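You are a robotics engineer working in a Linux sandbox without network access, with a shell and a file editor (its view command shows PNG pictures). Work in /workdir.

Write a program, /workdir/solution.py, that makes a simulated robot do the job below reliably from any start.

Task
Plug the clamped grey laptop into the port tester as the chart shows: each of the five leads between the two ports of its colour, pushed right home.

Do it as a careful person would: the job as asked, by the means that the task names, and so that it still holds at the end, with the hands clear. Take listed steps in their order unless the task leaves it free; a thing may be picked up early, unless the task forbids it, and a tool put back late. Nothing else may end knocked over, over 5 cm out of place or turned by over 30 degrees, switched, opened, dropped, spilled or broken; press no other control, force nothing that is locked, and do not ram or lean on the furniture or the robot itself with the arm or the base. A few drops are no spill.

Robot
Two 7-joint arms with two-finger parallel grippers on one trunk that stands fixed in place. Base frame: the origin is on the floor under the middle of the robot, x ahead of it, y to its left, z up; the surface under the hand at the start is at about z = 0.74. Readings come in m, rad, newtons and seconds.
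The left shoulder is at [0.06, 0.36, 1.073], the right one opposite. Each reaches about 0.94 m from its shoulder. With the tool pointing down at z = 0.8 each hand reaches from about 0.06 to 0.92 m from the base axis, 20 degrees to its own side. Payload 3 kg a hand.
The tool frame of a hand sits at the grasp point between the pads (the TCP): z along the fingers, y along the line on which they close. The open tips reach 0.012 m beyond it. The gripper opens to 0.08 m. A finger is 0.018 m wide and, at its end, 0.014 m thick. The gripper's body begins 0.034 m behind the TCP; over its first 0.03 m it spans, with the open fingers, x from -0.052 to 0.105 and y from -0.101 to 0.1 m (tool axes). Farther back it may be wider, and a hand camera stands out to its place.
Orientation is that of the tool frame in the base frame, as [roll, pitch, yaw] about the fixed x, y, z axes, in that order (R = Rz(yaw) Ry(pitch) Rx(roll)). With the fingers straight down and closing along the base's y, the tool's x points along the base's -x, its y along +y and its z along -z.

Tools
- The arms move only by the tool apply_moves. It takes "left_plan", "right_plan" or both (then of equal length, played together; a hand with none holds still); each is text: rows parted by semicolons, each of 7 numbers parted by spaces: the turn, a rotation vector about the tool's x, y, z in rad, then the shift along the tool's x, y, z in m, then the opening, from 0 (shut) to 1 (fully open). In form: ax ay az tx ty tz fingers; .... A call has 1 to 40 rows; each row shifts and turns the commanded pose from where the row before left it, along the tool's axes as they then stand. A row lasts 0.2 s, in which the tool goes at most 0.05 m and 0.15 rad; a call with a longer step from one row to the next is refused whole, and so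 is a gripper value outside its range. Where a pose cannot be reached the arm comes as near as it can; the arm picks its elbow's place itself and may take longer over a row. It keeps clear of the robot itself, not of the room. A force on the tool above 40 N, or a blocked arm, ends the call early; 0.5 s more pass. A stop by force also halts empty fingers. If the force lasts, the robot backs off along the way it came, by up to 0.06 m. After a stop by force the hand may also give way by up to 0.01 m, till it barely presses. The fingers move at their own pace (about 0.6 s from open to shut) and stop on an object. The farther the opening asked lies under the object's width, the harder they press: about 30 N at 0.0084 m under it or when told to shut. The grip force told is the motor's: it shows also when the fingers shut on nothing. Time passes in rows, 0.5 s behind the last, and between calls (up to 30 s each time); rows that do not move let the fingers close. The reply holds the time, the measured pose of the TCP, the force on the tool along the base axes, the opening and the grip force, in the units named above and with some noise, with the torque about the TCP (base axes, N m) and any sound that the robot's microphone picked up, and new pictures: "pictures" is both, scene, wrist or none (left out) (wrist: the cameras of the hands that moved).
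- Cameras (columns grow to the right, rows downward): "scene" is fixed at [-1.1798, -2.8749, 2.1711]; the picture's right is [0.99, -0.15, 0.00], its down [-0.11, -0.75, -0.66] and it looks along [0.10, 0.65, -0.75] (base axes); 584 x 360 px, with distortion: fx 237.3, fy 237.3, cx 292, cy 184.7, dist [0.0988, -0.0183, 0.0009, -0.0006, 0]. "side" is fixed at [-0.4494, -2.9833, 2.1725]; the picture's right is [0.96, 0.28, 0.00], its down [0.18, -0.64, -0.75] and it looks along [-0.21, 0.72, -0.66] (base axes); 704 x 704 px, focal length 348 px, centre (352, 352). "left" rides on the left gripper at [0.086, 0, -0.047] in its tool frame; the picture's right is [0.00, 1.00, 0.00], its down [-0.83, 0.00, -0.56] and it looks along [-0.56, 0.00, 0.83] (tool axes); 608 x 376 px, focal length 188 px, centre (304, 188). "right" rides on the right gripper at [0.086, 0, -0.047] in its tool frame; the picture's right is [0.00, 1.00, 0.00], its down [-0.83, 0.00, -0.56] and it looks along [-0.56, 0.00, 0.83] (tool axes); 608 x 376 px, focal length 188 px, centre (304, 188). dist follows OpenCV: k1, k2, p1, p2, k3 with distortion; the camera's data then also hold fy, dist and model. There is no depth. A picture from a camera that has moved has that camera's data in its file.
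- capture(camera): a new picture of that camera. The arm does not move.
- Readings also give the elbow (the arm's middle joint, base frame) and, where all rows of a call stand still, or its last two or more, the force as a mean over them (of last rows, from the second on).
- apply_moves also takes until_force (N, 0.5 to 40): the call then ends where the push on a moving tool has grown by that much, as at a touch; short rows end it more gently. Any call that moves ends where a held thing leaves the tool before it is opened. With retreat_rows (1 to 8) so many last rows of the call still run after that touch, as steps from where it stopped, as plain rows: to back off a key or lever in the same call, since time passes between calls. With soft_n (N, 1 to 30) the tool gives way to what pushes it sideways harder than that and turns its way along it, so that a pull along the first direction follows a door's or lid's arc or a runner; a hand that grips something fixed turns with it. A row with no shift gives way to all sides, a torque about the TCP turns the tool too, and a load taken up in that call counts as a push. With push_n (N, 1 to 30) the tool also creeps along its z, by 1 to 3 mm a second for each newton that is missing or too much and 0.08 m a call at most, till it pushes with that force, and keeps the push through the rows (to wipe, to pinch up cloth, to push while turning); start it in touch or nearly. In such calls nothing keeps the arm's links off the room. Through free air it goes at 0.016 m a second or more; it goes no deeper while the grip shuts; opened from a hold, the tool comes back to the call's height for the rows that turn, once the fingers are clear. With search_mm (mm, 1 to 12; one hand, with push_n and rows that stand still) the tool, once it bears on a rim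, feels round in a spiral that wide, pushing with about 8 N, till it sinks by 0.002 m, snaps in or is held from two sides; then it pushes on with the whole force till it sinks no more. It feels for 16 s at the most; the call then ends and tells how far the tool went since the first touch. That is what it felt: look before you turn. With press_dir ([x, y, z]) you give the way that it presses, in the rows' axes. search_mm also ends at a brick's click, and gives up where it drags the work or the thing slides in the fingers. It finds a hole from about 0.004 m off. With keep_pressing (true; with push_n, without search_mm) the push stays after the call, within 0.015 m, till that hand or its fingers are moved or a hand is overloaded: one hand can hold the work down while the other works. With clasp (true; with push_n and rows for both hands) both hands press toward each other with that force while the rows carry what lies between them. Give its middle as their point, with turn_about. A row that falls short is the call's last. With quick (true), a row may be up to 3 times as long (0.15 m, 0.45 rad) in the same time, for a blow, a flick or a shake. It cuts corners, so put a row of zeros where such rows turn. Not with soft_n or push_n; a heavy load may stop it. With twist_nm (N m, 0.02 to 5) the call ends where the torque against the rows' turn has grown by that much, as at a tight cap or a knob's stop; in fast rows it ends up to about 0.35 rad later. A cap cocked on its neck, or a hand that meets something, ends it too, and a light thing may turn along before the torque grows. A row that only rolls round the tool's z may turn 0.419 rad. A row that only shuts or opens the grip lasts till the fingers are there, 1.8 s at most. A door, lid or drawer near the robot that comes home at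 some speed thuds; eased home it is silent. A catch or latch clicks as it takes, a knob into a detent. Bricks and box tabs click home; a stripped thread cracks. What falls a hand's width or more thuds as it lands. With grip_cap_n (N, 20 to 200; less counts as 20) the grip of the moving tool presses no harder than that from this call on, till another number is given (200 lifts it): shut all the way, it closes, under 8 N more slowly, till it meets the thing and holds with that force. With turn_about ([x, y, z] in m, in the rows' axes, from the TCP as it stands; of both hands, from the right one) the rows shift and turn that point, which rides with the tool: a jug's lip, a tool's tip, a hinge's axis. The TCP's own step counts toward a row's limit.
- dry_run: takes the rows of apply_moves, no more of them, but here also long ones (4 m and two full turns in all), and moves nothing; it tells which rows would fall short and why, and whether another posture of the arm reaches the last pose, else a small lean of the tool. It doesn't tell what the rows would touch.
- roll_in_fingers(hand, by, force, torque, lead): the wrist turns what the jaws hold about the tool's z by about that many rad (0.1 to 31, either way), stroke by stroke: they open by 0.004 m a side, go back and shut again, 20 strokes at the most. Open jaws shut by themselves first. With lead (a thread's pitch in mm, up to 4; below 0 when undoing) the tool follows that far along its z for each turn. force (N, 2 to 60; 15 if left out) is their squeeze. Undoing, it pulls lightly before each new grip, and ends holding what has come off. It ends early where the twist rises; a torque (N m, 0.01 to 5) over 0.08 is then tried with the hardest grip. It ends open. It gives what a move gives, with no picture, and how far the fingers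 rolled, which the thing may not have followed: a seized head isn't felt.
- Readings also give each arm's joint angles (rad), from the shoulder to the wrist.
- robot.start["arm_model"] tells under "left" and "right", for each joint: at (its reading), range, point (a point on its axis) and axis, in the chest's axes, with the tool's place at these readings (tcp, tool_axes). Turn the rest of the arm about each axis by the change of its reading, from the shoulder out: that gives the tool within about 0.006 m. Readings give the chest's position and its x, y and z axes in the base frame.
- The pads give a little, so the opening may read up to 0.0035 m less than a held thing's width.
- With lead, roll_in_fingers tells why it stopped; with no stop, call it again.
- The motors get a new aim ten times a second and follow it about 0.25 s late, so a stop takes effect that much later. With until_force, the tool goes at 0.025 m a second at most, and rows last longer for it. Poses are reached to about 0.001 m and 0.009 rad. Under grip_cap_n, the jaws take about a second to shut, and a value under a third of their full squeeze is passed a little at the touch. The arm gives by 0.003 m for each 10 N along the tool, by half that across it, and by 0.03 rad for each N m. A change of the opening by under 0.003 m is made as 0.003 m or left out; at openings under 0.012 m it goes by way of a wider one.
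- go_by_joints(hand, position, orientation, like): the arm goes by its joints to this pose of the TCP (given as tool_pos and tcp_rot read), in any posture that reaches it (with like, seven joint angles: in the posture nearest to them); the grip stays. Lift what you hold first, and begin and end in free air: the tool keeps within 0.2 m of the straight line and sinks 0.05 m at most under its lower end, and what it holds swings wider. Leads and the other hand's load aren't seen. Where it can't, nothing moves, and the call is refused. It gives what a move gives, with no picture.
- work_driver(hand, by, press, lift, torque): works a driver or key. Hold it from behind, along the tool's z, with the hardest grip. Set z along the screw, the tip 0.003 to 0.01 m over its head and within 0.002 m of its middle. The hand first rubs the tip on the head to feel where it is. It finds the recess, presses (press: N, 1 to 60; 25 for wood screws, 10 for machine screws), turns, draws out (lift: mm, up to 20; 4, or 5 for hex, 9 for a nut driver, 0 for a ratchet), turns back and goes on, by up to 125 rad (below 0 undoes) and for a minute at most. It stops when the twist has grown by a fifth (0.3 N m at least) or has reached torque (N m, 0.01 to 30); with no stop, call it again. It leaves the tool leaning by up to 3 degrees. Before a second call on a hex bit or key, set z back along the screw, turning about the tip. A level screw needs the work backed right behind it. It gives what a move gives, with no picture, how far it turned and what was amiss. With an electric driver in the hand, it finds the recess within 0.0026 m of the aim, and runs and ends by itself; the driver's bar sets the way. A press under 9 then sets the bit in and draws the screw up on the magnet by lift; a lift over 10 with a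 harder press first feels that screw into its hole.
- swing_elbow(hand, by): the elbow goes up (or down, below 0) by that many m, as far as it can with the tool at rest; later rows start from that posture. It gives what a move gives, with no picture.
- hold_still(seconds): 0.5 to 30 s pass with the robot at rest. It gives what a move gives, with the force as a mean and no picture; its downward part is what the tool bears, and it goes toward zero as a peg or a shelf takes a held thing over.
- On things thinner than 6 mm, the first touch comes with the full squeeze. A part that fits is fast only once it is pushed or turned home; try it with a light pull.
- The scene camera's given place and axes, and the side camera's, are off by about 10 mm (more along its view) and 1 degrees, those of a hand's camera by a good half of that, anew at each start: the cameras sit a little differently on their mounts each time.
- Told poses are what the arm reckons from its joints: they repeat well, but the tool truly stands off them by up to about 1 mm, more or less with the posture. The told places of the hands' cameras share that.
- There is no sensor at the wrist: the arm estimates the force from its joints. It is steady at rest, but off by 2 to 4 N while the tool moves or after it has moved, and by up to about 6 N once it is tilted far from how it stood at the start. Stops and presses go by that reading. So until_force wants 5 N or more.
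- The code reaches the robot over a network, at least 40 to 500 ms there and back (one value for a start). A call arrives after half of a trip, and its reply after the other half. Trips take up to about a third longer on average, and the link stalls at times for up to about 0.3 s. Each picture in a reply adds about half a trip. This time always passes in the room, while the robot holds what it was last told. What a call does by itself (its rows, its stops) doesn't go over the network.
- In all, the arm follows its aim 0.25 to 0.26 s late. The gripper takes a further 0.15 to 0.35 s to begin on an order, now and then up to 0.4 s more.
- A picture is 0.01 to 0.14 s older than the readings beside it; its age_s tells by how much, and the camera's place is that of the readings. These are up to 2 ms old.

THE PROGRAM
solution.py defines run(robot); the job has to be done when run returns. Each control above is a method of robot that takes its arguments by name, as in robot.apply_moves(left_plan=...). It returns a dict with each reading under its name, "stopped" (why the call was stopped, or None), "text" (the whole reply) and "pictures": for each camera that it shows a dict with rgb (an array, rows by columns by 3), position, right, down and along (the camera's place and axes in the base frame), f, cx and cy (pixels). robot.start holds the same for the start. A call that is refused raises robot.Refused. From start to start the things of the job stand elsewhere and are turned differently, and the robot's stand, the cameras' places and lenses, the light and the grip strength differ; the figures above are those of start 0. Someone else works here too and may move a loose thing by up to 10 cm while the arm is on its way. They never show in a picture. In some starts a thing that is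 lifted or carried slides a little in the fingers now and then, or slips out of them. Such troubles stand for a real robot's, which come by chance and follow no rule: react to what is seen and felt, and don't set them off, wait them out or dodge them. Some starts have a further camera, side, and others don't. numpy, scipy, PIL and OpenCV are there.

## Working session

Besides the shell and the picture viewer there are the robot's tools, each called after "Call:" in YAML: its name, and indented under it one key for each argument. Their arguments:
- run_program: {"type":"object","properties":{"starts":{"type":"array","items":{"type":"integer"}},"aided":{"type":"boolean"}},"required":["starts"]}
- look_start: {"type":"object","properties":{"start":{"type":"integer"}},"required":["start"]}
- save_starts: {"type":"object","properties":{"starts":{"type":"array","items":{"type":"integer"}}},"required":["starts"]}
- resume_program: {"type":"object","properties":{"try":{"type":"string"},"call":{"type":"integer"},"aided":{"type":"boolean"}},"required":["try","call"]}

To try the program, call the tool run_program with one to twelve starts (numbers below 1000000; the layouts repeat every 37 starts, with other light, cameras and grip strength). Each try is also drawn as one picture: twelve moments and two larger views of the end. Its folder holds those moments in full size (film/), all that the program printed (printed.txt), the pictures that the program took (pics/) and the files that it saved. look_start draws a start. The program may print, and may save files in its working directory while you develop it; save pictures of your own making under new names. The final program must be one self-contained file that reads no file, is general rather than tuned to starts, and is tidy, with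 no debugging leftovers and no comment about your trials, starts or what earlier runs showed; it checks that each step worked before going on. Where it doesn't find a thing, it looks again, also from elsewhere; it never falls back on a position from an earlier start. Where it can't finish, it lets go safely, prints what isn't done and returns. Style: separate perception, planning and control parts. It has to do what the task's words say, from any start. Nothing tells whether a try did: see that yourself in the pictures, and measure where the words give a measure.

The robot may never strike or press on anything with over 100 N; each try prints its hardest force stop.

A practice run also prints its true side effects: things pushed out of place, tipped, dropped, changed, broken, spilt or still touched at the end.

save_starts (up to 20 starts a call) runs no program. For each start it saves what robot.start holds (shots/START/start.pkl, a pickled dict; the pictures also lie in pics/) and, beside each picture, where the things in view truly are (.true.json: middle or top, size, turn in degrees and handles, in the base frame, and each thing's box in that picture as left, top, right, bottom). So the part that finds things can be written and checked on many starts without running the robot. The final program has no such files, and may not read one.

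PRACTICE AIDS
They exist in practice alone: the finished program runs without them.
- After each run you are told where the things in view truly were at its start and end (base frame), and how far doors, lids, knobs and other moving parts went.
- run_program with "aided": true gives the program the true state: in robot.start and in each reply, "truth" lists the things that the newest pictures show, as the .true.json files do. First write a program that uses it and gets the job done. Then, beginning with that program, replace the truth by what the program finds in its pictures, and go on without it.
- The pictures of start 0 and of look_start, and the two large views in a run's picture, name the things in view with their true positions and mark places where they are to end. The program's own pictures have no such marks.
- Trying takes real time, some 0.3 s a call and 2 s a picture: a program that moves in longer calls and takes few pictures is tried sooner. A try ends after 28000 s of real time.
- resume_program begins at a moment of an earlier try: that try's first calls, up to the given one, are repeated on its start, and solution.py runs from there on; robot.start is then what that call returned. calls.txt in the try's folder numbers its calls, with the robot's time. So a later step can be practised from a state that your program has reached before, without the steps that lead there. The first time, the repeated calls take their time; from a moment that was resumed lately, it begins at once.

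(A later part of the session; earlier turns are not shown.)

```bash
cd /workdir/dev; sed -n 1,420p src/30_table.py
```

```text
@dataclass(eq=False)
class Plug:
    """A plug as it is seen, with the points of its cord from the sleeve on."""
    colour: str
    shape: Kind
    position: np.ndarray
    heading: float = 0.0
    pitch: float = 0.0
    quality: float = 0.0
    cord: np.ndarray = None
    hidden: bool = False
    draped: bool = False

    @property
    def axes(self):
        return frame(self.heading, self.pitch)

    def point(self, along):
        return self.position + self.axes[:, 0] * along

    def changed(self, change):
        """The plug after a change of its place, heading and pitch."""
        return replace(self, position=self.position + change[:3], heading=wrap(self.heading + change[3]),
                       pitch=self.pitch + change[4])

    def resting_height(self):
        """How high its middle is when it touches the table."""
        kind = self.shape
        underside = np.array([(kind.rear, kind.height / 2), (kind.front, kind.height / 2), (kind.tip, kind.hole[1] / 2)])
        return np.max(underside @ (-np.sin(self.pitch), np.cos(self.pitch)))

    def overlaps(self, other):
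        """Whether two sightings are of the same plug."""
        along, across, _ = abs((self.position - other.position) @ other.axes)
        return along < 0.022 and across < 0.7 * max(self.shape.width, other.shape.width)


def plug_silhouette(colour, kind, slant, along, across, blur):
    """How a plug covers the plane through its axis, for rays that rise from that plane along slant."""
    half, sleeve_end = kind.width / 2, kind.rear - SLEEVE_LENGTH
    nose = ([(kind.front, kind.hole[0] / 2), (kind.tip, kind.hole[0] / 2)], kind.hole[1] / 2,
            0.4 if colour == 'white' else 0.0)
    parts = [([(sleeve_end - 0.02, CORD_RADIUS), (sleeve_end, CORD_RADIUS)], 0.001, 1.0),
             ([(sleeve_end, 0.0025), (kind.rear, 0.0035)], 0.0015, 1.0),
             ([(kind.rear, 0.6 * half), (kind.rear + 0.005, half), (kind.front, half)], 0.42 * kind.height, 1.0)]
    parts.insert(len(parts) if slant[0] > 0 else 0, nose)
    zoom = 3
    step = (along[1] - along[0]) / zoom
    canvas = np.zeros((len(along) * zoom, len(across) * zoom), np.float32)
    for outline, half_height, value in parts:
        corners = np.array([(x + level * slant[0], side * y + level * slant[1]) for x, y in outline
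                            for side in (-1, 1) for level in (-half_height, half_height)])
        cells = (corners - (along[0], across[0])) / step + (zoom - 1) / 2
        cv2.fillConvexPoly(canvas, cv2.convexHull(np.int32(np.round(cells[:, ::-1]))), value)
    canvas = cv2.resize(canvas, (len(across), len(along)), interpolation=cv2.INTER_AREA)
    return cv2.GaussianBlur(canvas, (0, 0), blur / (step * zoom))


def best_of(plugs):
    return max(plugs, key=lambda plug: plug.quality)


class PlugFitter:
    """Fits the shapes of plugs to a set of views, leaving out what lies in or behind the solids."""

    STEP = 0.001
    EXCUSE = 0.7

    def __init__(self, views, solids, middle):
        self.views, self.level = views, middle[2]
        self.clear = [view.unobstructed(solids) * view.looks_before(middle + (0.08, 0, 0)) for view in views]
        self.known = {colour: [clear * (1 - view.cover_by_others(colour)) for view, clear in zip(views, self.clear)]
                      for colour in COLOURS}

    def weights(self, position):
        """How much each view counts for a plug at this place."""
        around = position + level_grid(*[np.linspace(-0.018, 0.018, 7)] * 2, 0.0)
        weights = np.array([view.sample(clear, around).mean() ** 8 * (0.001 / view.pixel_size(position)) ** 3
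                            for view, clear in zip(self.views, self.clear)])
        return np.where(weights > 0.1 * weights.max(), weights, 0)

    def templates(self, plug, along, across, weights):
        """For each view that counts: its number, and the look of the plug in it."""
        for index in np.flatnonzero(weights):
            view = self.views[index]
            ray = (view.pose()[0] - plug.position) @ plug.axes
            if ray[2] > 0.2 * np.linalg.norm(ray):
                yield index, plug_silhouette(plug.colour, plug.shape, ray[:2] / ray[2], along, across,
                                             0.8 * view.pixel_size(plug.position))

    def match(self, guess, weights, leeway):
        """The plug as it is turned, shifted by up to leeway to where it fits best."""
        kind, step, reach = guess.shape, self.STEP, round(leeway / self.STEP)
        along = np.arange(kind.rear - SLEEVE_LENGTH - 0.008, kind.tip + 0.008, step)
        half = round((kind.width / 2 + 0.009) / step)
        patch = guess.position + level_grid(along[0] + np.arange(-reach, len(along) + reach) * step,
                                            np.arange(-half - reach, half + reach + 1) * step, 0.0) @ guess.axes.T
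        fit = np.zeros((2 * reach + 1,) * 2)
        for index, template in self.templates(guess, along, np.arange(-half, half + 1) * step, weights):
            view = self.views[index]
            seen = view.sample(view.cover(guess.colour), patch) * view.sample(self.clear[index], patch)
            hidden = 1 - view.sample(self.known[guess.colour][index], patch)
            misfit = (cv2.matchTemplate(seen, template, cv2.TM_SQDIFF)
                      - self.EXCUSE * cv2.matchTemplate(hidden * (1 - seen) ** 2, template ** 2, cv2.TM_CCORR))
            fit += weights[index] / weights.sum() * (1 - misfit / np.sum(template ** 2))
        row, column = np.unravel_index(fit.argmax(), fit.shape)
        return replace(guess, position=guess.position + guess.axes @ (row - reach, column - reach, 0) * step,
                       quality=float(fit.max()))

    def refine(self, plug, freedom=(1, 1, 1, 1, 1)):
        """The plug with its place, heading and pitch fitted by least squares, as far as they are free."""
        kind, weights = plug.shape, self.weights(plug.position)
        along = np.arange(kind.rear - SLEEVE_LENGTH - 0.008, kind.front + 0.003, self.STEP)
        across = np.linspace(-1, 1, 2 * round(kind.width / 2 / self.STEP) + 15) * (kind.width / 2 + 0.007)
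        patch = level_grid(along, across, 0.0)
        steps = np.diag([0.0004, 0.0004, 0.0004, 0.016, 0.016])[np.flatnonzero(freedom)]

        def misfit(trial):
            points = trial.position + patch @ trial.axes.T
            errors = [scale * (self.views[index].sample(self.views[index].cover(plug.colour), points) - template)
                      for index, template, scale in looks]
            gap = trial.position[2] - self.level - trial.resting_height()
            return np.concatenate([*map(np.ravel, errors), [np.clip(gap, -0.01, 0.003) * 1500]])

        for _ in range(6):
            looks = [(index, template, np.sqrt(weights[index]) * self.views[index].sample(
                self.known[plug.colour][index], plug.position + patch @ plug.axes.T))
                for index, template in self.templates(plug, along, across, weights)]
            errors = misfit(plug)
            slopes = np.array([misfit(plug.changed(step)) - misfit(plug.changed(-step)) for step in steps]) / 2
            trusted = slopes / np.r_[np.hypot(1, errors[:-1] / 0.3), 1]
            change = np.linalg.solve(trusted @ slopes.T + 0.01 * np.eye(len(steps)), -trusted @ errors)
            plug = plug.changed(np.clip(1.3 * change, -5, 5) @ steps)
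        return replace(plug, quality=self.match(plug, weights, 0.001).quality)

    def rested(self, plug, gap=0.0):
        """The plug moved along the line of sight until it is so far above the table."""
        sight = self.views[self.weights(plug.position).argmax()].pose()[0] - plug.position
        rise = self.level + plug.resting_height() + gap - plug.position[2]
        return replace(plug, position=plug.position + rise * sight / sight[2])

    def settled(self, plug):
        """The plug taken to be level, and to touch the table, where it nearly does."""
        plug = replace(plug, pitch=plug.pitch if abs(plug.pitch) > 0.09 else 0.0)
        return self.rested(plug) if plug.position[2] < self.level + plug.resting_height() + 0.002 else plug

    def fit_near(self, colour, place):
        """The best fit near a place, lying flat or else on its side."""
        kind, weights, fits = KINDS[colour], self.weights(place), []
        nearest = weights * (weights >= min(np.sort(weights)[-3:]))
        for shape in (kind, kind.on_side) if kind.width > 1.5 * kind.height else (kind,):
            heights = {self.level + shape.height / 2} | ({place[2]} if place[2] > self.level + 0.01 else set())
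            rough = best_of(self.match(Plug(colour, shape, np.r_[place[:2], z], heading), nearest, 0.009)
                            for heading in np.radians(range(-180, 180, 15)) for z in heights)
            guesses = [self.rested(replace(rough, pitch=pitch), gap)
                       for pitch in (0.0, 0.3, -0.3, -0.6) for gap in (0.0, 0.005)]
            rough = best_of(self.match(guess, weights, 0.005) for guess in [rough, *guesses])
            fits.append(best_of([rough, self.refine(rough)]))
            if fits[-1].quality > CERTAIN_QUALITY:
                break
        return self.settled(best_of(fits))


class Survey:
    """Maps of the leads as seen from straight above, and of their heights, made from a set of views."""

    STEP = 0.002
    HEIGHTS = np.arange(0.0025, 0.086, 0.003)

    def __init__(self, views, devices):
        self.views, self.devices = views, devices
        self.face, _, self.level = middle_of(devices)
        self.fitter = PlugFitter(views, solids_of(devices), middle_of(devices))
        sides = [device.centre[1] for device in devices]
        self.corner = np.array([self.face - TABLE_DEPTH, min(sides) - TABLE_MARGIN])
        self.grid = level_grid(np.arange(self.corner[0], self.face + 0.06, self.STEP),
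                               np.arange(self.corner[1], max(sides) + TABLE_MARGIN, self.STEP), self.level)
        self.seen = sum(view.sample(clear, self.grid) for view, clear in zip(views, self.fitter.clear)) > 0
        self.maps, self.heights = self.sweep()
        seams = np.median(cv2.dilate(self.maps['white'], np.ones((1, 5))), axis=0) > 0.15
        self.maps['white'][:, seams] = 0

    def sweep(self):
        """For each colour and place, how well the views agree on that colour at some height, and that height."""
        covers = [cv2.GaussianBlur(np.dstack([*map(view.cover, COLOURS)]), (0, 0), 0.5) for view in self.views]
        images = [np.dstack([np.minimum(1.7 * cover, 1), view.unobstructed(), clear])
                  for cover, view, clear in zip(covers, self.views, self.fitter.clear)]
        best = np.zeros((*self.seen.shape, len(COLOURS)), np.float32)
        heights, before_faces = np.zeros_like(best), self.grid[..., 0] < self.face
        for height in self.HEIGHTS:
            points, total, inverse, shown, clear = self.grid + UP * height, 0, 1e-9, 0, 0
            for view, image in zip(self.views, images):
                values = view.sample(image, points)
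                cover, free = values[..., :-2], values[..., -1] > 0.9
                shows = np.where(before_faces, values[..., -2] > 0.9, free)
                others = np.clip(cover.sum(-1, keepdims=True) - cover, 0, 1)
                weight = np.float32(shows * (0.001 / view.pixel_size(points)) ** 2)[..., None] * (1 - 0.8 * others)
                total, inverse = total + weight, inverse + weight / (np.maximum(cover, 0.15 * others) + 0.05)
                shown, clear = shown + shows, clear + free
            trusted = clear >= 1 if height == self.HEIGHTS[0] else (clear >= 2) & (shown >= 3)
            agreement = (total / inverse - 0.05) * trusted[..., None] * np.float32(1 - 2 * height)
            heights = np.where(agreement > best, height, heights)
            best = np.maximum(best, agreement)
        best = ramp(best, 0.2, 0.87)
        return (dict(zip(COLOURS, np.ascontiguousarray(np.moveaxis(layers, -1, 0), np.float32)))
                for layers in (best, heights))

    def cells(self, points):
        """Row and column of the maps under each point."""
        cells = np.round((points[..., :2] - self.corner) / self.STEP).astype(int)
        return tuple(np.moveaxis(np.clip(cells, 0, np.array(self.seen.shape) - 1), -1, 0))

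    def covers(self, point):
        return bool(np.all((self.corner < point[:2]) & (point[:2] < self.grid[-1, -1, :2])))

    def blurred(self, image, radius):
        return cv2.GaussianBlur(image, (0, 0), radius / self.STEP)

    def height_near(self, colour, radius):
        """A smooth map of the heights at which a colour is seen."""
        weight = self.maps[colour] ** 4
        return self.blurred(weight * self.heights[colour], radius) / (self.blurred(weight, radius) + 1e-9)

    def find_plugs(self, colour, count, phantoms):
        """Up to so many loose plugs of a colour, each with its cord."""
        thickness, heights = self.blurred(self.maps[colour], 0.004), self.height_near(colour, 0.004)
        plugs, homes = [], [device.home(colour) for device in self.devices if colour in device.seated]
        for _ in range(count + 6):
            _, peak, _, (column, row) = cv2.minMaxLoc(thickness)
            if peak < 0.3 or sum(plug.quality > CERTAIN_QUALITY for plug in plugs) == count:
                break
            cv2.circle(thickness, (column, row), round(0.016 / self.STEP), 0, -1)
            found = self.fitter.fit_near(colour, self.grid[row, column] + UP * heights[row, column])
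            if any(np.linalg.norm(found.position - home) < 0.032 for home in homes):
                continue
            found.quality -= 0.1 * sum(found.overlaps(phantom) for phantom in phantoms if phantom.colour == colour)
            if found.quality > max([PLUG_QUALITY] + [plug.quality for plug in plugs if found.overlaps(plug)]):
                plugs = [plug for plug in plugs if not found.overlaps(plug)] + [found]
        plugs = sorted(plugs, key=lambda plug: -plug.quality)[:count]
        for plug in plugs:
            plug.cord = self.trace_cord(colour, plug.point(plug.shape.rear - SLEEVE_LENGTH), plug.heading + np.pi)
            plug.draped = not homes and len(plug.cord) < 45 and plug.cord[-1, 0] > self.face - 0.035
        return plugs

    def trace_cord(self, colour, start, direction, length=0.26):
        """Follow a cord from a point for as long as it can be seen, across short hidden stretches."""
        ridge = self.blurred(self.maps[colour], 0.0015)
        points = [start]
        turns = np.radians(np.arange(-40, 41, 4))
        ahead = np.arange(0.003, 0.045, 0.001)
        while len(points) * CORD_STEP < length:
            rays = np.array([heading_vector(direction + turn) for turn in turns])
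            seen = ridge[self.cells(points[-1] + rays[:, None] * ahead[:, None])]
            near, far = (part.mean(1) - 0.15 * turns ** 2 for part in np.split(seen, [12], axis=1))
            scores = near if near.max() > 0.2 else far
            if scores.max() < 0.2 or not self.covers(points[-1]):
                break
            direction += turns[scores.argmax()]
            points.append(points[-1] + heading_vector(direction) * CORD_STEP)
        points = np.array(points)
        points[:, 2] = self.level + self.height_near(colour, 0.005)[self.cells(points)]
        return points

    def find_hidden_plugs(self, colour, anchors):
        """Guesses at plugs that can't be made out: one at each end of a cord that isn't at a seated plug."""
        ridge, kind = self.blurred(self.maps[colour], 0.0015), KINDS[colour]
        directions = np.radians(np.arange(0, 180, 10))
        lines = np.array([np.outer(np.arange(-0.01, 0.0101, 0.002), heading_vector(way)) for way in directions])
        plugs = []
        for _ in range(6):
            _, peak, _, (column, row) = cv2.minMaxLoc(ridge)
            if peak < 0.4:
                break
            seed = self.grid[row, column]
            direction = directions[ridge[self.cells(seed + lines)].mean(1).argmax()]
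            forth, back = (self.trace_cord(colour, seed, direction + turn, CORD_LENGTH) for turn in (0, np.pi))
            piece = np.r_[back[:0:-1], forth]
            self.paint(ridge, [*piece, piece[-1]], 0.025, 0)
            for cord in (piece, piece[::-1]) if len(piece) > 14 else ():
                if all(np.linalg.norm((cord[0] - anchor)[:2]) > 0.07 for anchor in anchors):
                    heading = np.arctan2(*(cord[0] - cord[6])[1::-1])
                    plugs.append(Plug(colour, kind, cord[2], heading, cord=cord[6:], hidden=True))
        return plugs

    def lies_across(self, upper, lower):
        """Whether one lead hangs over another, or hides a bit of it while it goes on at both sides."""
        cover, below = self.maps[upper], self.maps[lower]
        rise = self.height_near(upper, 0.004) - self.height_near(lower, 0.004)
        if np.sum((np.minimum(cover, below) > 0.5) & (rise > 0.005)) > 1:
            return True
        near = (self.blurred(below, 0.005) > 0.08) & (cover > below + 0.3) & (rise > -0.004)
        rays = np.array([np.outer(np.arange(0.006, 0.0141, 0.002), heading_vector(way))
                         for way in np.radians(np.arange(0, 180, 10))])
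        sides = [below[self.cells(self.grid[near][:, None, None] + sign * rays)].mean(-1) for sign in (1, -1)]
        return bool(np.any(np.minimum(*sides) * (cover - below)[near][:, None] > 0.4))

    def crossings(self, cover, start, ends):
        """About how many of the cords in a map lie across the straight ways from one point to others."""
        ways = self.cells(np.linspace(start, ends, 120))
        lengths = np.linalg.norm((ends - start)[:, :2], axis=1)
        return self.blurred(cover, 0.002)[ways].mean(0) * lengths / (2 * CORD_RADIUS)

    def paint(self, image, line, width, value):
        cells = np.int32(np.c_[self.cells(np.array(line))[::-1]])
        cv2.polylines(image, [cells], False, value, round(width / self.STEP))

    def paint_plug(self, image, plug, margin, value):
        kind = plug.shape
        corners = box_corners((kind.rear - margin, -kind.width / 2 - margin, 0),
                              (kind.tip + margin, kind.width / 2 + margin, 0)) @ plug.axes.T + plug.position
        cells = 8 * (corners[:, 1::-1] - self.corner[::-1]) / self.STEP
        cv2.fillConvexPoly(image, cv2.convexHull(np.int32(cells)), value, shift=3)

    def clutter(self, plugs, taken, stretch, floor=0.0):
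        """A map of what is in the way above a height, apart from one plug and a stretch of its cord.

        Cords that hang in the air count for more, since they catch on the fingers, and plugs most of all.
        """
        maps = {colour: cover * (self.heights[colour] > floor) * (1 + 0.7 * ramp(self.heights[colour], 0.012, 0.024))
                for colour, cover in self.maps.items()}
        self.paint(maps[taken.colour], stretch, 0.012, 0)
        for plug in {*plugs, taken}:
            self.paint_plug(maps[plug.colour], plug, 0.006, 0)
            self.paint(maps['white'], [plug.point(plug.shape.front), plug.point(plug.shape.tip)], 0.018, 0)
        clutter = np.max(list(maps.values()), axis=0)
        for plug in plugs:
            if plug.position[2] + plug.shape.height > self.level + floor:
                self.paint_plug(clutter, plug, -0.001, 2.5)
        return clutter


def seating_gaps(view, device):
    """From a view along the face: the plugs that show in their ports, and how far each stands out from the rest."""
    fitter, gaps = PlugFitter([view], [], middle_of([device]) + (1, 0, 0)), {}
    for colour, kind in KINDS.items():
        home = Plug(colour, kind, device.home(colour), device.yaw)
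        top = home.position + level_grid(np.arange(-0.01, 0.001, 0.002), (-0.002, 0.0, 0.002), kind.height / 2)
        if view.sample(view.cover(colour), top).mean() > 0.4:
            seen = fitter.refine(fitter.match(home, fitter.weights(home.position), 0.004), freedom=(1, 1, 0, 1, 0))
            gaps[colour] = (home.position - seen.position) @ device.axes[:, 0]
    usual = np.percentile([0.0, *gaps.values()], 40)
    note('gaps', device, gaps, usual)
    return {colour: gap - usual for colour, gap in gaps.items()}
```

```bash
cd /workdir/dev; cat src/40_plan.py
```

```text
# ----------------------------------------------------------------------------------------------
# Planning
# ----------------------------------------------------------------------------------------------

SAG = 0.0012
TWIST_RANGES = {'left': (-150, 108), 'right': (-108, 195)}
PORT_TILTS = (-0.1, 0.5)
LOOP_COST = 2.5
HOOK_COST = 2.0
DRAG_COST = 2.0
BURYING_COST = 3.0
PINNING_COST = 8.0
LEAVING_COST = 9.0
FAIR_COST = 5.5
PARKING_SHARE = 0.3


def outline(xs, ys, z):
    """Points along the sides of a rectangle in the tool's axes."""
    along_x, along_y = (np.linspace(low, high, int((high - low) / 0.012) + 2) for low, high in (xs, ys))
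    return np.array([(x, y, z) for x in along_x for y in ys] + [(x, y, z) for x in xs for y in along_y])


HAND_POINTS = np.concatenate([
    outline((-0.022, 0.022), (-0.103, 0.103), -0.034),
    box_corners((-0.030, -0.103, -0.075), (0.030, 0.103, -0.075))[::2],
    box_corners((-0.052, -0.016, -0.085), (-0.030, 0.016, -0.040)),
    outline((0.060, 0.115), (-0.025, 0.025), -0.043)])


def finger_corners(opening):
    """The corners of the two fingers in the tool's axes."""
    corners = np.array([(side * FINGER_WIDTH / 2, opening / 2 + out, z) for side in (-1, 1) for out, z in
                        ((0, FINGER_TIP), (FINGER_THICKNESS, FINGER_TIP), (0, -0.034), (0.028, -0.034))])
    return corners, corners * (1, -1, 1)


def grasp_height(level, tilt, z=0.0):
    """The height of the TCP for taking a thing at z: the tips go well past it, or else down to the table."""
    return max(level, z - 0.008) + FINGER_TIP * np.cos(tilt) + FINGER_WIDTH / 2 * np.sin(tilt)


def hand_points(openings):
    """Points on the outside of the hand, one set for each opening."""
    shut = np.concatenate([HAND_POINTS, *finger_corners(0.0)])
    spread = np.concatenate([HAND_POINTS, *finger_corners(1.0)]) - shut
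    return shut + openings[:, None, None] * spread


def clearance(points, devices):
    """For sets of points of a hand that comes down from above, the least room to a fixed thing."""
    room = np.min([points[..., 1] - min(device.centre[1] for device in devices),
                   max(device.centre[1] for device in devices) - points[..., 1]], axis=0) + TABLE_MARGIN
    for device in devices:
        x, y, z = np.moveaxis((points - device.centre) @ device.axes, -1, 0)
        room = np.minimum(room, DEVICE_DEPTH - 0.01 - x)
        for low, high in device.boxes(overhang=0.015):
            room = np.minimum(room, np.max([low[0] - x, low[1] - y, y - high[1], z - high[2]], axis=0))
    return room.min(-1)


def reach_cost(side, positions, yaw, tilt):
    """0 where an arm takes these poses with ease, rising to infinity at the end of its range.

    A left hand that leans toward the wall takes its elbow there, which counts against it too.
    """
    wrist = positions - 0.21 * Pose(np.zeros(3), yaw, tilt).axes[:, 2] - SHOULDERS[side]
    distance = np.hypot(wrist[..., 0], wrist[..., 1])
    stretch = np.hypot(distance - 0.088, wrist[..., 2])
    twist = yaw - np.arctan2(wrist[..., 1], wrist[..., 0])
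    least, most = np.radians(TWIST_RANGES[side])
    possible = (stretch < 0.695) & (distance > 0.2) & (least < twist) & (twist < most) & (abs(yaw) < 3.0)
    lean = max(0.0, -tilt * np.sin(yaw)) if side == 'left' else 0.0
    return np.where(possible, np.maximum(stretch - 0.65, 0) * 20 + 4 * lean, np.inf)


@dataclass
class Grasp:
    """Where a hand comes down on a plug or its cord, and how far it is open then."""
    side: str
    pose: Pose
    opening: float
    width: float
    to_plug: np.ndarray
    backwards: bool
    cost: float


def levelled_grasp(grasp, pitch):
    """The hold on a pitched plug with the hand tilted to level it, and the pitch that is left."""
    turn = np.clip(grasp.pose.tilt - pitch, *PORT_TILTS) - grasp.pose.tilt
    pose = replace(grasp.pose, tilt=grasp.pose.tilt + turn)
    return replace(grasp, pose=pose, to_plug=frame(0.0, turn) @ grasp.to_plug), pitch + turn


def squared_grasp(grasp, colour):
    """The same hand's hold on a plug that is taken anew in the air, straight and well into the pads."""
    depth = 0.004
    ahead = depth * np.tan(grasp.pose.tilt) - KINDS[colour].grip_place
    return replace(grasp, to_plug=np.array([ahead, 0.0, -depth]), width=KINDS[colour].width)


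def port_pose(grasp, device, colour, gap):
    """The hand's pose with the plug's nose this far before its port."""
    middle = device.port(colour) + device.axes @ (-gap - KINDS[colour].tip, 0.0, SAG)
    return Pose(middle - device.axes @ grasp.to_plug, device.yaw, grasp.pose.tilt)


def serving_side(device, colour):
    """The arm that is nearer to a port."""
    return min(SIDES, key=lambda side: np.linalg.norm(device.port(colour) - SHOULDERS[side]))


def anchor_of(colour, device):
    """Where the cord leaves a seated plug."""
    return device.port(colour) - device.axes[:, 0] * 0.037


def tightness(colour, devices):
    """1 for a lead with ample slack between its ports, and up to 2 for one that is nearly taut there."""
    left, right = (anchor_of(colour, device) for device in devices)
    return np.interp(np.linalg.norm(left - right) / CORD_LENGTH, (0.6, 0.9), (1.0, 2.0))


def depth_in_bow(points, colour, devices):
    """How far points lie inside the V that a lead forms once both plugs are seated (below 0 outside)."""
    left, right = (anchor_of(colour, device) for device in devices)
    spread = np.arcsin(min(1.0, np.linalg.norm(left - right) / CORD_LENGTH))
    x, y, _ = np.moveaxis(points - (left + right) / 2, -1, 0)
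    x = x + np.cos(spread) * CORD_LENGTH / 2
    return np.minimum(x, x * np.sin(spread) - abs(y) * np.cos(spread))


def destinations(plugs, devices):
    """For each loose plug of one lead, the devices that it may go to, and what each choice costs.

    It is best to pair them so that the lead won't cross itself and its other plug isn't dragged along.
    """
    colour = plugs[0].colour
    free = [device for device in devices if colour not in device.seated]
    if len(free) == 1:
        return {plug: [(free[0], 0.0)] for plug in plugs}
    if len(plugs) == 1 or plugs[0].hidden:
        return {plug: [(device, abs(device.centre[1] - plug.position[1])) for device in free] for plug in plugs}
    left = np.cross(UP, sum(heading_vector(plug.heading) for plug in plugs) + (0.3, 0, 0))
    plugs = sorted(plugs, key=lambda plug: -plug.position @ left)

    def cost(rank, place):
        distance = np.linalg.norm(plugs[1 - rank].position - anchor_of(colour, free[place]))
        return LOOP_COST * (rank != place) + 6 * max(0.0, distance - 0.3)

    return {plugs[rank]: [(free[place], cost(rank, place)) for place in range(2)] for rank in range(2)}


@dataclass
class Step:
    """Take a plug and 'insert' it, 'park' it elsewhere, or 'drag' it there by its cord."""
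    action: str
    plug: Plug
    device: Device
    grasp: Grasp
    parking: Pose
    cost: float


class Handling:
    """The ways to take one plug, and to lay it down where it is easier to take.

    A plug that is carried across a lead which lies on its cord hooks that lead and drags it along.
    """

    def __init__(self, plug, targets, upper_leads, plugs, survey, devices):
        self.plug, self.survey, self.devices = plug, survey, devices
        self.others = [other for other in plugs if not other.overlaps(plug) or other.colour != plug.colour]
        self.anchors = [anchor_of(plug.colour, device) for device in devices if plug.colour in device.seated]
        self.seated_ys = np.array([device.port(colour)[1] for device in devices for colour in device.seated])
        leads = np.minimum(survey.clutter(self.others, plug, plug.cord), 1.0)
        self.unfit = 25 * survey.blurred(cv2.blur(leads + ~survey.seen, (30, 28)), 0.005)
        self.unfit += 99.0 * ~self.on_table(survey.grid)
        for colour in set.intersection(*(device.seated for device in devices)):
            self.unfit += ramp(depth_in_bow(survey.grid, colour, devices), -0.04, -0.01)
        spots = survey.grid[::5, ::5].reshape(-1, 3)
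        self.spots = spots[self.on_table(spots)]
        self.uppers = sum((weight * survey.maps[colour] for colour, weight in upper_leads.items()), 0 * leads)
        self.barriers = 0.7 * leads + 2 * HOOK_COST * self.uppers
        ports = np.array([anchor_of(plug.colour, device) for device, _ in targets])
        hooks = np.minimum(survey.crossings(self.uppers, plug.position, ports), 1.0)
        self.targets = [(device, cost, HOOK_COST * tightness(plug.colour, devices) * hook)
                        for (device, cost), hook in zip(targets, hooks)]

    def on_table(self, points):
        x, y, _ = np.moveaxis(points - np.mean([device.centre for device in self.devices], axis=0), -1, 0)
        return (0.03 - TABLE_DEPTH < x) & (x < -0.04) & (abs(y) < TABLE_MARGIN + 0.03)

    def overreach(self, positions, pose):
        """How far hands at these positions, turned like the pose, come too near the faces and their plugs."""
        ahead = (HAND_POINTS @ pose.axes[0]).max()
        by_plugs = (abs(positions[:, 1, None] - self.seated_ys) < 0.125).any(1)
        return np.maximum(positions[:, 0] + ahead - self.survey.face + np.where(by_plugs, 0.055, 0.01), 0.0)

    def grasps_at(self, point, heading, width, slips, clutter):
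        """The best ways, for each hand, direction and tilt, to pinch a thing that lies along heading.

        The fingers may come down askew or off-centre: they turn and centre the thing as they shut,
        unless it is so wide that they catch it by its corners.
        """
        on_cord = width <= 2 * CORD_RADIUS
        most_skew = np.radians(60 if on_cord else np.interp(width, (0.015, 0.021), (45, 22)))
        slip, aside, play = (values.ravel() for values in
                             np.meshgrid(slips, np.arange(-0.030, 0.031, 0.006), (0.003, 0.0055)))
        patch = level_grid(np.linspace(-0.01, 0.01, 11), np.linspace(-0.058, 0.058, 59), 0.0).reshape(-1, 3)
        best = {}
        for skew, backwards, tilt in itertools.product(np.linspace(-most_skew, most_skew, 11),
                                                       (False, True), (0.0, 0.15, 0.3)):
            yaw = wrap(heading + skew + np.pi * backwards)
            level_axes, axes = frame(yaw), Pose(point, yaw, tilt).axes
            opening = FINGER_WIDTH * np.tan(abs(skew)) + width / np.cos(skew) + 2 * (abs(aside) + play)
            rise = grasp_height(self.survey.level, tilt, point[2]) - point[2]
            middles = point + np.outer(slip, heading_vector(heading)) + np.outer(aside, level_axes[:, 1])
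            positions = middles + level_axes @ (-rise * np.tan(tilt), 0, rise)
            room = clearance(positions[:, None] + hand_points(opening) @ axes.T, self.devices)
            swept = abs(patch[:, 1]) < opening[:, None] / 2 + FINGER_THICKNESS + 0.002
            litter = (clutter[self.survey.cells(middles[:, None] + patch @ level_axes.T)] * swept).sum(1) / 8
            cost = (litter * (1 + on_cord) + (skew / 0.75) ** 2 + abs(aside) * 20 + abs(slip - slips[0]) * 150
                    + tilt + np.maximum(0.012 - room, 0) * 70 + (play.max() - play) * 100)
            cost[(room < 0.003) | (opening > FULL_OPENING)] = np.inf
            for side in SIDES:
                total = cost + reach_cost(side, positions, yaw, tilt)
                i, key = total.argmin(), (side, backwards, tilt)
                if total[i] < (best[key].cost if key in best else np.inf):
                    to_plug = np.array([rise * np.tan(tilt) + (slip[i] if backwards else -slip[i]), 0, -rise])
                    best[key] = Grasp(side, Pose(positions[i], yaw, tilt), opening[i], width, to_plug,
                                      backwards, float(total[i]))
        least = min((grasp.cost for grasp in best.values()), default=0.0)
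        return [grasp for grasp in best.values() if grasp.cost < least + 5]

    def parking_pose(self, device, grasp, lag, ways):
        """Where to lay the plug down, held lag behind its middle, and what that costs.

        A cord that is pushed, or turned far, arches up and stands its plug on end.
        """
        plug, cells, held = self.plug, self.survey.cells, self.spots
        way = held - grasp.pose.position
        base = 5 * np.linalg.norm(way, axis=1) + 0.5 * abs(held[:, 1] - device.centre[1]) + ways
        base += self.unfit[cells(held)] / 2 if lag else 6 * np.maximum(-way @ heading_vector(plug.heading), 0)
        base += 30 * plug.draped * np.maximum(held[:, 0] - self.survey.face + 0.24, 0)
        for anchor in self.anchors:
            base[np.linalg.norm(held - anchor, axis=1) > CORD_LENGTH - lag - 0.06] = np.inf
        trail = np.arctan2(*(plug.position - held).T[1::-1])
        best = None, np.inf
        for turn in np.radians(np.arange(-200, 201, 20)):
            pose = Pose(UP * grasp_height(0.0, grasp.pose.tilt), grasp.pose.yaw + turn, grasp.pose.tilt)
            heading = wrap(pose.yaw + np.pi * grasp.backwards)
            spots = held + heading_vector(heading) * lag
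            cost = (base + self.unfit[cells(spots)] * (0.5 if lag else 1.0) + abs(turn) + 0.4 * heading ** 2
                    + 15 * lag * abs(wrap(heading - trail)) + 100 * self.overreach(spots, Pose(None, heading))
                    + reach_cost(grasp.side, held + pose.position, pose.yaw, pose.tilt)
                    + 2 * reach_cost(serving_side(device, plug.colour), spots, heading, 0.0))
            cost[self.overreach(held + pose.position, pose) > 0] = np.inf
            cost[np.linalg.norm(spots - plug.position, axis=1) + 0.03 * abs(turn) < 0.04] = np.inf
            if cost.min() < best[1]:
                best = pose.shifted(held[cost.argmin()]), float(cost.min())
        return best

    def floor(self, point):
        """The height above the table under which things stay below the fingers that take a point."""
        return point[2] - self.survey.level - 0.012

    def steps_by_body(self):
        """The steps that begin with a grasp on the plug itself."""
        plug, survey = self.plug, self.survey
        slips = plug.shape.grip_place + np.array([0.0, -0.003, 0.002])
        clutter = survey.clutter(self.others, plug, [plug.position, *plug.cord[:5]], self.floor(plug.position))
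        ways = survey.crossings(self.barriers, plug.position, self.spots)
        for grasp in self.grasps_at(plug.position, plug.heading, plug.shape.width, slips, clutter):
            for device, choice, hook in self.targets:
                parking, cost = self.parking_pose(device, grasp, 0.0, ways)
                yield Step('park', plug, device, grasp, parking, choice + hook + grasp.cost + 1.2 + PARKING_SHARE * cost)
                if not grasp.backwards:
                    held, pitch = levelled_grasp(grasp, plug.pitch)
                    pose = port_pose(held, device, plug.colour, -0.015)
                    cost = float(reach_cost(grasp.side, pose.position, pose.yaw, pose.tilt)) + 3 * abs(pitch)
                    yield Step('insert', plug, device, grasp, parking, choice + hook + grasp.cost + cost)

    def steps_by_cord(self, index):
        """The steps that begin with a grasp on one point of the plug's cord.

        From beyond the leads that lie across it, the plug is drawn out from under them.
        """
        plug, survey, point = self.plug, self.survey, self.plug.cord[index]
        device, choice, hook = min(self.targets, key=lambda target: target[1])
        lag = SLEEVE_LENGTH - plug.shape.rear + index * CORD_STEP
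        run = plug.cord[index - 2] - plug.cord[index + 2]
        under = self.uppers[survey.cells(np.r_[[plug.position], plug.cord])] > 0.2
        needed = np.inf if under[index:].any() or not under.any() else 0.04 + np.flatnonzero(under)[-1] * CORD_STEP
        pulled = np.linalg.norm(self.spots - plug.position, axis=1) - lag
        hanging = sum(max(0.0, 0.14 - np.linalg.norm(point - anchor)) for anchor in self.anchors)
        clutter = survey.clutter([plug, *self.others], plug, plug.cord[max(0, index - 6):index + 7], self.floor(point))
        ways = (survey.crossings(self.barriers, point, self.spots) + 100 * np.maximum(0.04 - pulled, 0)
                + hook / PARKING_SHARE * (pulled < needed))
        for grasp in self.grasps_at(point, np.arctan2(run[1], run[0]), 2 * CORD_RADIUS, (0.0,), clutter):
            parking, cost = self.parking_pose(device, grasp, lag, ways)
            yield Step('drag', plug, device, grasp, parking,
                       choice + grasp.cost + DRAG_COST + 8 * lag + 40 * hanging + PARKING_SHARE * cost)


class Planner:
    """Chooses the next step, so that the leads are seated in an order that spoils the fewest others."""

    def __init__(self, survey, leads, unseen, devices, history):
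        self.survey, self.leads, self.unseen, self.devices, self.history = survey, leads, unseen, devices, history
        self.uppers = {lower: {upper: 1.0 if upper in leads else 0.3 for upper in COLOURS
                               if upper != lower and survey.lies_across(upper, lower)} for lower in leads}

    def doubt(self, step):
        """What speaks against a step because its plug is hard to make out or its like has been tried before."""
        cost = max(0.0, 0.9 - step.plug.quality) * 3
        for earlier, failed in self.history:
            if (earlier.plug.colour, earlier.action) == (step.plug.colour, step.action):
                cost += 0.25
                if np.linalg.norm(earlier.grasp.pose.position - step.grasp.pose.position) < 0.025:
                    alike = abs(wrap(earlier.grasp.pose.yaw - step.grasp.pose.yaw)) < 0.3
                    cost += (1.0 if failed else 0.5) * (1 + alike)
        return cost

    def best_step(self, plugs):
        """The cheapest step with one of these plugs of a lead, in a list that is empty if there is none."""
        def cheapest(steps):
            steps = [replace(step, cost=step.cost + self.doubt(step)) for step in steps if np.isfinite(step.cost)]
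            return sorted(best + steps, key=lambda step: step.cost)[:1]

        best = []
        if not plugs:
            return best
        known = sum(self.leads.values(), [])
        options = [Handling(plug, targets, self.uppers[plug.colour], known, self.survey, self.devices)
                   for plug, targets in destinations(plugs, self.devices).items()]
        for handling in options:
            if not handling.plug.hidden:
                best = cheapest(handling.steps_by_body())
        for index, handling in itertools.product(range(3, 40, 3), options):
            floor = DRAG_COST + 8 * index * CORD_STEP + 0.8
            if index < len(handling.plug.cord) - 3 and not (best and best[0].cost < floor):
                best = cheapest(handling.steps_by_cord(index))
        return best

    def harm(self, first, later):
        """What it costs to seat one lead before another.

        It may come to lie on the other's plugs, pull at its cord, or pin that to a device it is draped over.
        """
        buried = 1.5 * self.unseen[later]
        for plug in self.leads[later]:
            depth = depth_in_bow(plug.position, first, self.devices)
            buried += (np.interp(depth, (-0.045, -0.015, 0.015, 0.045), (0, 1, 1, 0.6))
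                       * np.interp(self.survey.face - plug.position[0], (0.01, 0.05, 0.15), (4.0, 2.2, 1.0)))
        return (BURYING_COST * tightness(later, self.devices) * buried + HOOK_COST * (later in self.uppers[first])
                + PINNING_COST * any(plug.draped for plug in self.leads[later]))

    def regrets(self):
        """For each lead, how much more harm is done in all if it is next. One that is begun comes first."""
        harms = {pair: self.harm(*pair) for pair in itertools.permutations(self.leads, 2)}
        totals = {order: sum(harms[pair] for pair in itertools.combinations(order, 2))
                  for order in itertools.permutations(self.leads)}
        regrets = {colour: min(total for order, total in totals.items() if order[0] == colour) - min(totals.values())
                   for colour in self.leads}
        begun = [colour for colour in self.leads if any(colour in device.seated for device in self.devices)]
        return {colour: 0.0 if colour in begun else regret + LEAVING_COST * bool(begun)
                for colour, regret in regrets.items()}

    def choose(self, guessing):
        """The next step, or None. With guessing, cords are also taken whose plugs can't be seen."""
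        steps = []
        for colour, regret in sorted(self.regrets().items(), key=lambda item: item[1]):
            if any(step.cost < regret for step in steps):
                break
            own = self.best_step(self.leads[colour])
            if guessing and (not own or self.unseen[colour] and own[0].cost > FAIR_COST):
                anchors = [anchor_of(colour, device) for device in self.devices if colour in device.seated]
                own += self.best_step(self.survey.find_hidden_plugs(colour, anchors))
            steps += [replace(step, cost=step.cost + regret) for step in own]
        return min(steps, key=lambda step: step.cost, default=None)
```

```bash
cd /workdir/dev; cat src/60_arm.py src/65_port.py
```

```text
# ----------------------------------------------------------------------------------------------
# Control
# ----------------------------------------------------------------------------------------------


class Arms:
    """Both arms: turns poses into rows, and keeps the newest readings and the sounds heard."""

    MAX_ROWS = 40
    SNAG_FORCE = 11

    def __init__(self, robot):
        self.robot = robot
        self.reading = robot.start
        self.cameras = {side: Camera() for side in SIDES}
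        self.opening = {side: self.width(side) for side in SIDES}
        self.sounds = Counter()
        self.snags = 0

    def position(self, side):
        return np.array(self.reading[f'{side}_tool_pos'])

    def axes(self, side):
        return Rotation.from_euler('xyz', self.reading[f'{side}_tcp_rot']).as_matrix()

    def pose(self, side):
        return Pose.from_axes(self.position(side), self.axes(side))

    def width(self, side):
        return self.reading[f'{side}_grip_width']

    def is_at(self, side, pose):
        return (np.linalg.norm(self.position(side) - pose.position) < 0.005
                and Rotation.from_matrix(self.axes(side).T @ pose.axes).magnitude() < 0.06)

    def listen(self, reply):
        for sound in ('snap', 'pop'):
            self.sounds[sound] += str(reply.get('heard')).count(sound)
        return reply

    def heard(self, sound):
        """How often a sound has come since this was last asked."""
        return self.sounds.pop(sound, 0)

    def look(self, side):
        fingers = [self.position(side) + corners @ self.axes(side).T
                   for corners in finger_corners(self.width(side))]
        return View(self.listen(self.robot.capture(camera=side))['pictures'][side], self.cameras[side], fingers)

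    def rows_through(self, side, goals, step=0.045, turn=0.13):
        """Rows that lead from the present pose through the goals."""
        rows = []
        start, position, axes = self.pose(side), self.position(side), self.axes(side)
        for goal in goals:
            shift, swing = goal.position - start.position, goal.angles - start.angles
            count = int(max(np.linalg.norm(shift) / step, np.linalg.norm(swing) / turn)) + 1
            for share in np.arange(1, count + 1) / count:
                pose = Pose(start.position + share * shift, *start.angles + share * swing)
                spin = Rotation.from_matrix(axes.T @ pose.axes).as_rotvec()
                spin *= min(1.0, 0.149 / (np.linalg.norm(spin) + 1e-9))
                rows.append([*spin, *axes.T @ (pose.position - position), self.opening[side]])
                position, axes = pose.position, axes @ Rotation.from_rotvec(spin).as_matrix()
            start = goal
        return rows

    def rest_rows(self, side, count):
        return [[0.0] * 6 + [self.opening[side]]] * count

    def play(self, plans, **options):
        """Play rows for one or both hands. Returns whether they ran to their end."""
        length = max(map(len, plans.values()))
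        plans = {side: rows + self.rest_rows(side, length - len(rows)) for side, rows in plans.items()}
        for first in range(0, length, self.MAX_ROWS):
            texts = {f'{side}_plan': '; '.join(
                ' '.join(f'{value:.6f}' for value in (*row[:6], min(1.0, row[6] / FULL_OPENING)))
                for row in rows[first:first + self.MAX_ROWS]) for side, rows in plans.items()}
            self.reading = self.listen(self.robot.apply_moves(**texts, **options))
            if self.reading['stopped']:
                return False
        return True

    def move(self, side, *goals, step=0.045, **options):
        return self.play({side: self.rows_through(side, goals, step)}, **options)

    def move_both(self, goals):
        return self.play({side: self.rows_through(side, goals[side]) + self.rest_rows(side, 1) for side in goals})

    def carry(self, side, *goals):
        """Move what is held, but stop if its cord snags. Each snag lets the next pull be a little harder."""
        if self.move(side, *goals, step=0.01, until_force=min(self.SNAG_FORCE + 3 * self.snags, 30)):
            return True
        note('SNAG', self.reading['stopped'], np.array(self.reading[f'{side}_ft_force']), self.width(side))
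        self.snags += self.width(side) > 0.001
        return False

    def shift(self, side, offset, **options):
        return self.move(side, self.pose(side).shifted(offset), **options)

    def screw(self, side, angle=0.0, advance=0.0):
        """Turn about the fingers' direction and go along it."""
        count = int(max(abs(angle) / 0.25, abs(advance) / 0.01)) + 1
        return self.play({side: [[0.0, 0.0, angle / count, 0.0, 0.0, advance / count, self.opening[side]]] * count})

    def press(self, side, direction, force, goals=(), **options):
        """Keep pushing along a direction, at rest or on the way through some goals."""
        rows = self.rows_through(side, goals, 0.001) or self.rest_rows(side, 3)
        return self.play({side: rows}, push_n=force, press_dir=(self.axes(side).T @ direction).tolist(), **options)

    def route(self, side, goal, height):
        """Poses that lead to a goal by way of at least this height."""
        here = self.pose(side)
        ends = [pose.at_height(height) for pose in (here, goal) if pose.position[2] < height - 0.005]
        return [*ends, goal]

    def restore_posture(self, side, goal):
        """Go to a goal by the joints, if the arm fell short of it or its elbow or wrist has wandered."""
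        joints = self.reading[f'{side}_joint angles']
        if self.is_at(side, goal) and abs(joints[0] - joints[2]) < 0.5 and abs(joints[4]) < 0.6:
            return
        try:
            self.reading = self.listen(self.robot.go_by_joints(
                hand=side, position=goal.position.tolist(), like=list(self.robot.start[f'{side}_joint angles']),
                orientation=Rotation.from_matrix(goal.axes).as_euler('xyz').tolist()))
            note('restored', side, np.array(self.reading[f'{side}_joint angles']), self.is_at(side, goal), self.reading['stopped'])
        except self.robot.Refused as refusal:
            print(f'The {side} arm keeps its posture:', refusal)

    def set_opening(self, side, opening):
        self.opening[side] = opening
        return self.play({side: self.rest_rows(side, 2)})


class PortWork:
    """What one hand does with a plug at its port."""

    SEARCH_FORCE = 26
    FIRM_FORCE = 31
    SLEEVE_GAP = 0.008

    def __init__(self, arms, grasp, device, colour):
        self.arms, self.grasp, self.device, self.colour = arms, grasp, device, colour
        self.side, self.kind = grasp.side, KINDS[colour]
        self.ahead = device.axes[:, 0]
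        arms.heard('snap')

    def pose(self, gap):
        return port_pose(self.grasp, self.device, self.colour, gap)

    @property
    def home_gap(self):
        return self.kind.front - self.kind.tip

    def snapped(self, stage):
        note(stage, (self.arms.position(self.side) - self.pose(self.home_gap).position) @ self.device.axes * 1000, self)
        return self.arms.heard('snap') > 0

    def feel_in(self):
        """Feel for the port with the plug's nose, and push on."""
        self.arms.move(self.side, self.pose(0.012), step=0.01)
        self.arms.move(self.side, self.pose(0.005), step=0.004)
        self.arms.press(self.side, self.ahead, self.SEARCH_FORCE, search_mm=5)
        return self.snapped('search')

    def nose_is_in(self):
        return (self.arms.position(self.side) - self.pose(0.0).position) @ self.ahead > 0.0052

    def regrip(self):
        """Take the plug anew where it rests in the port. Returns whether it is there."""
        arms, side = self.arms, self.side
        self.grasp = squared_grasp(self.grasp, self.colour)
        arms.set_opening(side, self.kind.width + 0.007)
        arms.move(side, self.pose(self.home_gap + 0.004).shifted(-UP * SAG), step=0.006)
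        arms.set_opening(side, 0.0)
        return arms.width(side) > 0.7 * self.kind.height

    def push_firmly(self):
        self.arms.shift(self.side, self.ahead * 0.016, step=0.0007, until_force=self.FIRM_FORCE)
        return self.snapped('firm')

    def push_from_behind(self):
        """Push on the plug's shoulders with the fingers astride its sleeve, and rock it up and down."""
        arms, side, kind = self.arms, self.side, self.kind
        arms.set_opening(side, kind.width + 0.007)
        behind = self.pose(kind.grip_place - kind.rear + FINGER_WIDTH / 2).shifted(-UP * SAG)
        arms.move(side, behind, step=0.008)
        arms.set_opening(side, self.SLEEVE_GAP)
        arms.shift(side, self.ahead * 0.026, step=0.0007, until_force=self.FIRM_FORCE)
        if self.snapped('behind'):
            return True
        for rise in (0.002, -0.004, 0.006, -0.008):
            arms.press(side, self.ahead, 30, [arms.pose(side).shifted(UP * rise)])
            if self.snapped('rock'):
                return True
        return False

    def withdraw(self):
        self.arms.move(self.side, self.pose(0.03), step=0.005)
        self.arms.heard('pop')

    def push_home(self):
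        """Returns whether the plug has snapped in. If not, it is drawn back from the port."""
        if self.feel_in():
            return True
        if self.nose_is_in() and self.regrip():
            if self.snapped('regrip') or self.push_firmly() or self.push_from_behind():
                return True
            self.regrip()
        self.withdraw()
        return False


class NoseTurn:
    """The free hand takes a held plug by its nose and turns it until it sits flat and straight.

    The left hand stays nearly upright, which keeps its elbow off the wall.
    """

    OPENING = 0.032

    def __init__(self, arms, grasp, colour, spot):
        self.arms, self.grasp, self.colour, self.spot = arms, grasp, colour, spot
        self.side, self.helper, self.kind = grasp.side, OTHER[grasp.side], KINDS[colour]
        self.yaw, self.lean = (-np.pi / 2, 0.2) if self.side == 'left' else (np.pi / 2, 1.25)
        self.axis = frame(self.yaw, self.lean)[:, 0]
        self.quarter = np.pi / 2 if self.helper == 'right' else -np.pi / 2

    def holder_pose(self):
        return Pose(self.spot - frame(self.yaw, self.lean) @ self.grasp.to_plug, self.yaw,
                    self.lean + self.grasp.pose.tilt)

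    def helper_pose(self, gap):
        """With its tips this far before the plug's body."""
        return Pose(self.spot + self.axis * (self.kind.front + gap + FINGER_TIP), -self.yaw, np.pi / 2 - self.lean)

    def take_nose(self):
        """Shut the helper on the nose, close to the body. The spot follows the plug."""
        arms, helper = self.arms, self.helper
        for _ in range(5):
            arms.move(helper, self.helper_pose(0.0), step=0.006, until_force=10)
            arms.set_opening(helper, 0.0)
            note('nose', arms.width(helper), arms.width(self.side), self)
            if arms.width(helper) < 0.0015:
                break
            if arms.width(helper) < arms.width(self.side) - 0.0025:
                return True
            arms.set_opening(helper, self.OPENING)
            self.spot = self.spot + self.axis * 0.0025
        return False

    def turn_once(self):
        """Returns whether the plug is now held across its width."""
        arms, side, helper = self.arms, self.side, self.helper
        by_edges = arms.width(side) > self.kind.width + 0.0005
        arms.set_opening(side, self.OPENING)
        turned = arms.screw(helper, angle=self.quarter / (1 + by_edges))
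        was_on_side = arms.width(helper) < np.mean(self.kind.hole) - 0.0016
        self.grasp = squared_grasp(self.grasp, self.colour)
        arms.move(side, self.holder_pose().shifted(self.axis * -0.001), step=0.005)
        arms.set_opening(side, 0.0)
        note('turned', arms.width(helper), arms.width(side), self)
        arms.set_opening(helper, self.OPENING)
        arms.screw(helper, advance=-0.03)
        rolled = Rotation.from_matrix(arms.axes(helper).T @ self.helper_pose(0.0).axes).as_rotvec()
        arms.screw(helper, angle=rolled[2])
        return turned and (was_on_side and not by_edges or self.kind.round_nose)

    def holding(self):
        return self.arms.width(self.side) > 0.7 * self.kind.height

    def run(self, helper_rest):
        """Returns whether it worked. The hands swing round while upright, so that no wrist flips over."""
        arms, side, helper = self.arms, self.side, self.helper
        upright = Pose(self.spot - UP * 0.03, self.yaw)
        waiting = Pose(self.spot + heading_vector(self.yaw) * 0.2 + UP * 0.08, -self.yaw)
        if not arms.carry(side, *arms.route(side, upright, upright.position[2])):
            return False
        arms.move(side, self.holder_pose(), step=0.025)
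        done = False
        if self.holding() and arms.is_at(side, self.holder_pose()):
            way = [waiting, self.helper_pose(0.12)] if helper == 'right' else [self.helper_pose(0.12)]
            arms.opening[helper] = self.OPENING
            arms.move(helper, *way, self.helper_pose(0.025))
            for _ in range(4):
                if done or not self.holding() or not self.take_nose():
                    break
                done = self.turn_once()
            arms.set_opening(helper, self.OPENING)
            arms.move(helper, *way[::-1], helper_rest)
        arms.move(side, upright, step=0.025)
        return done and self.holding()
```

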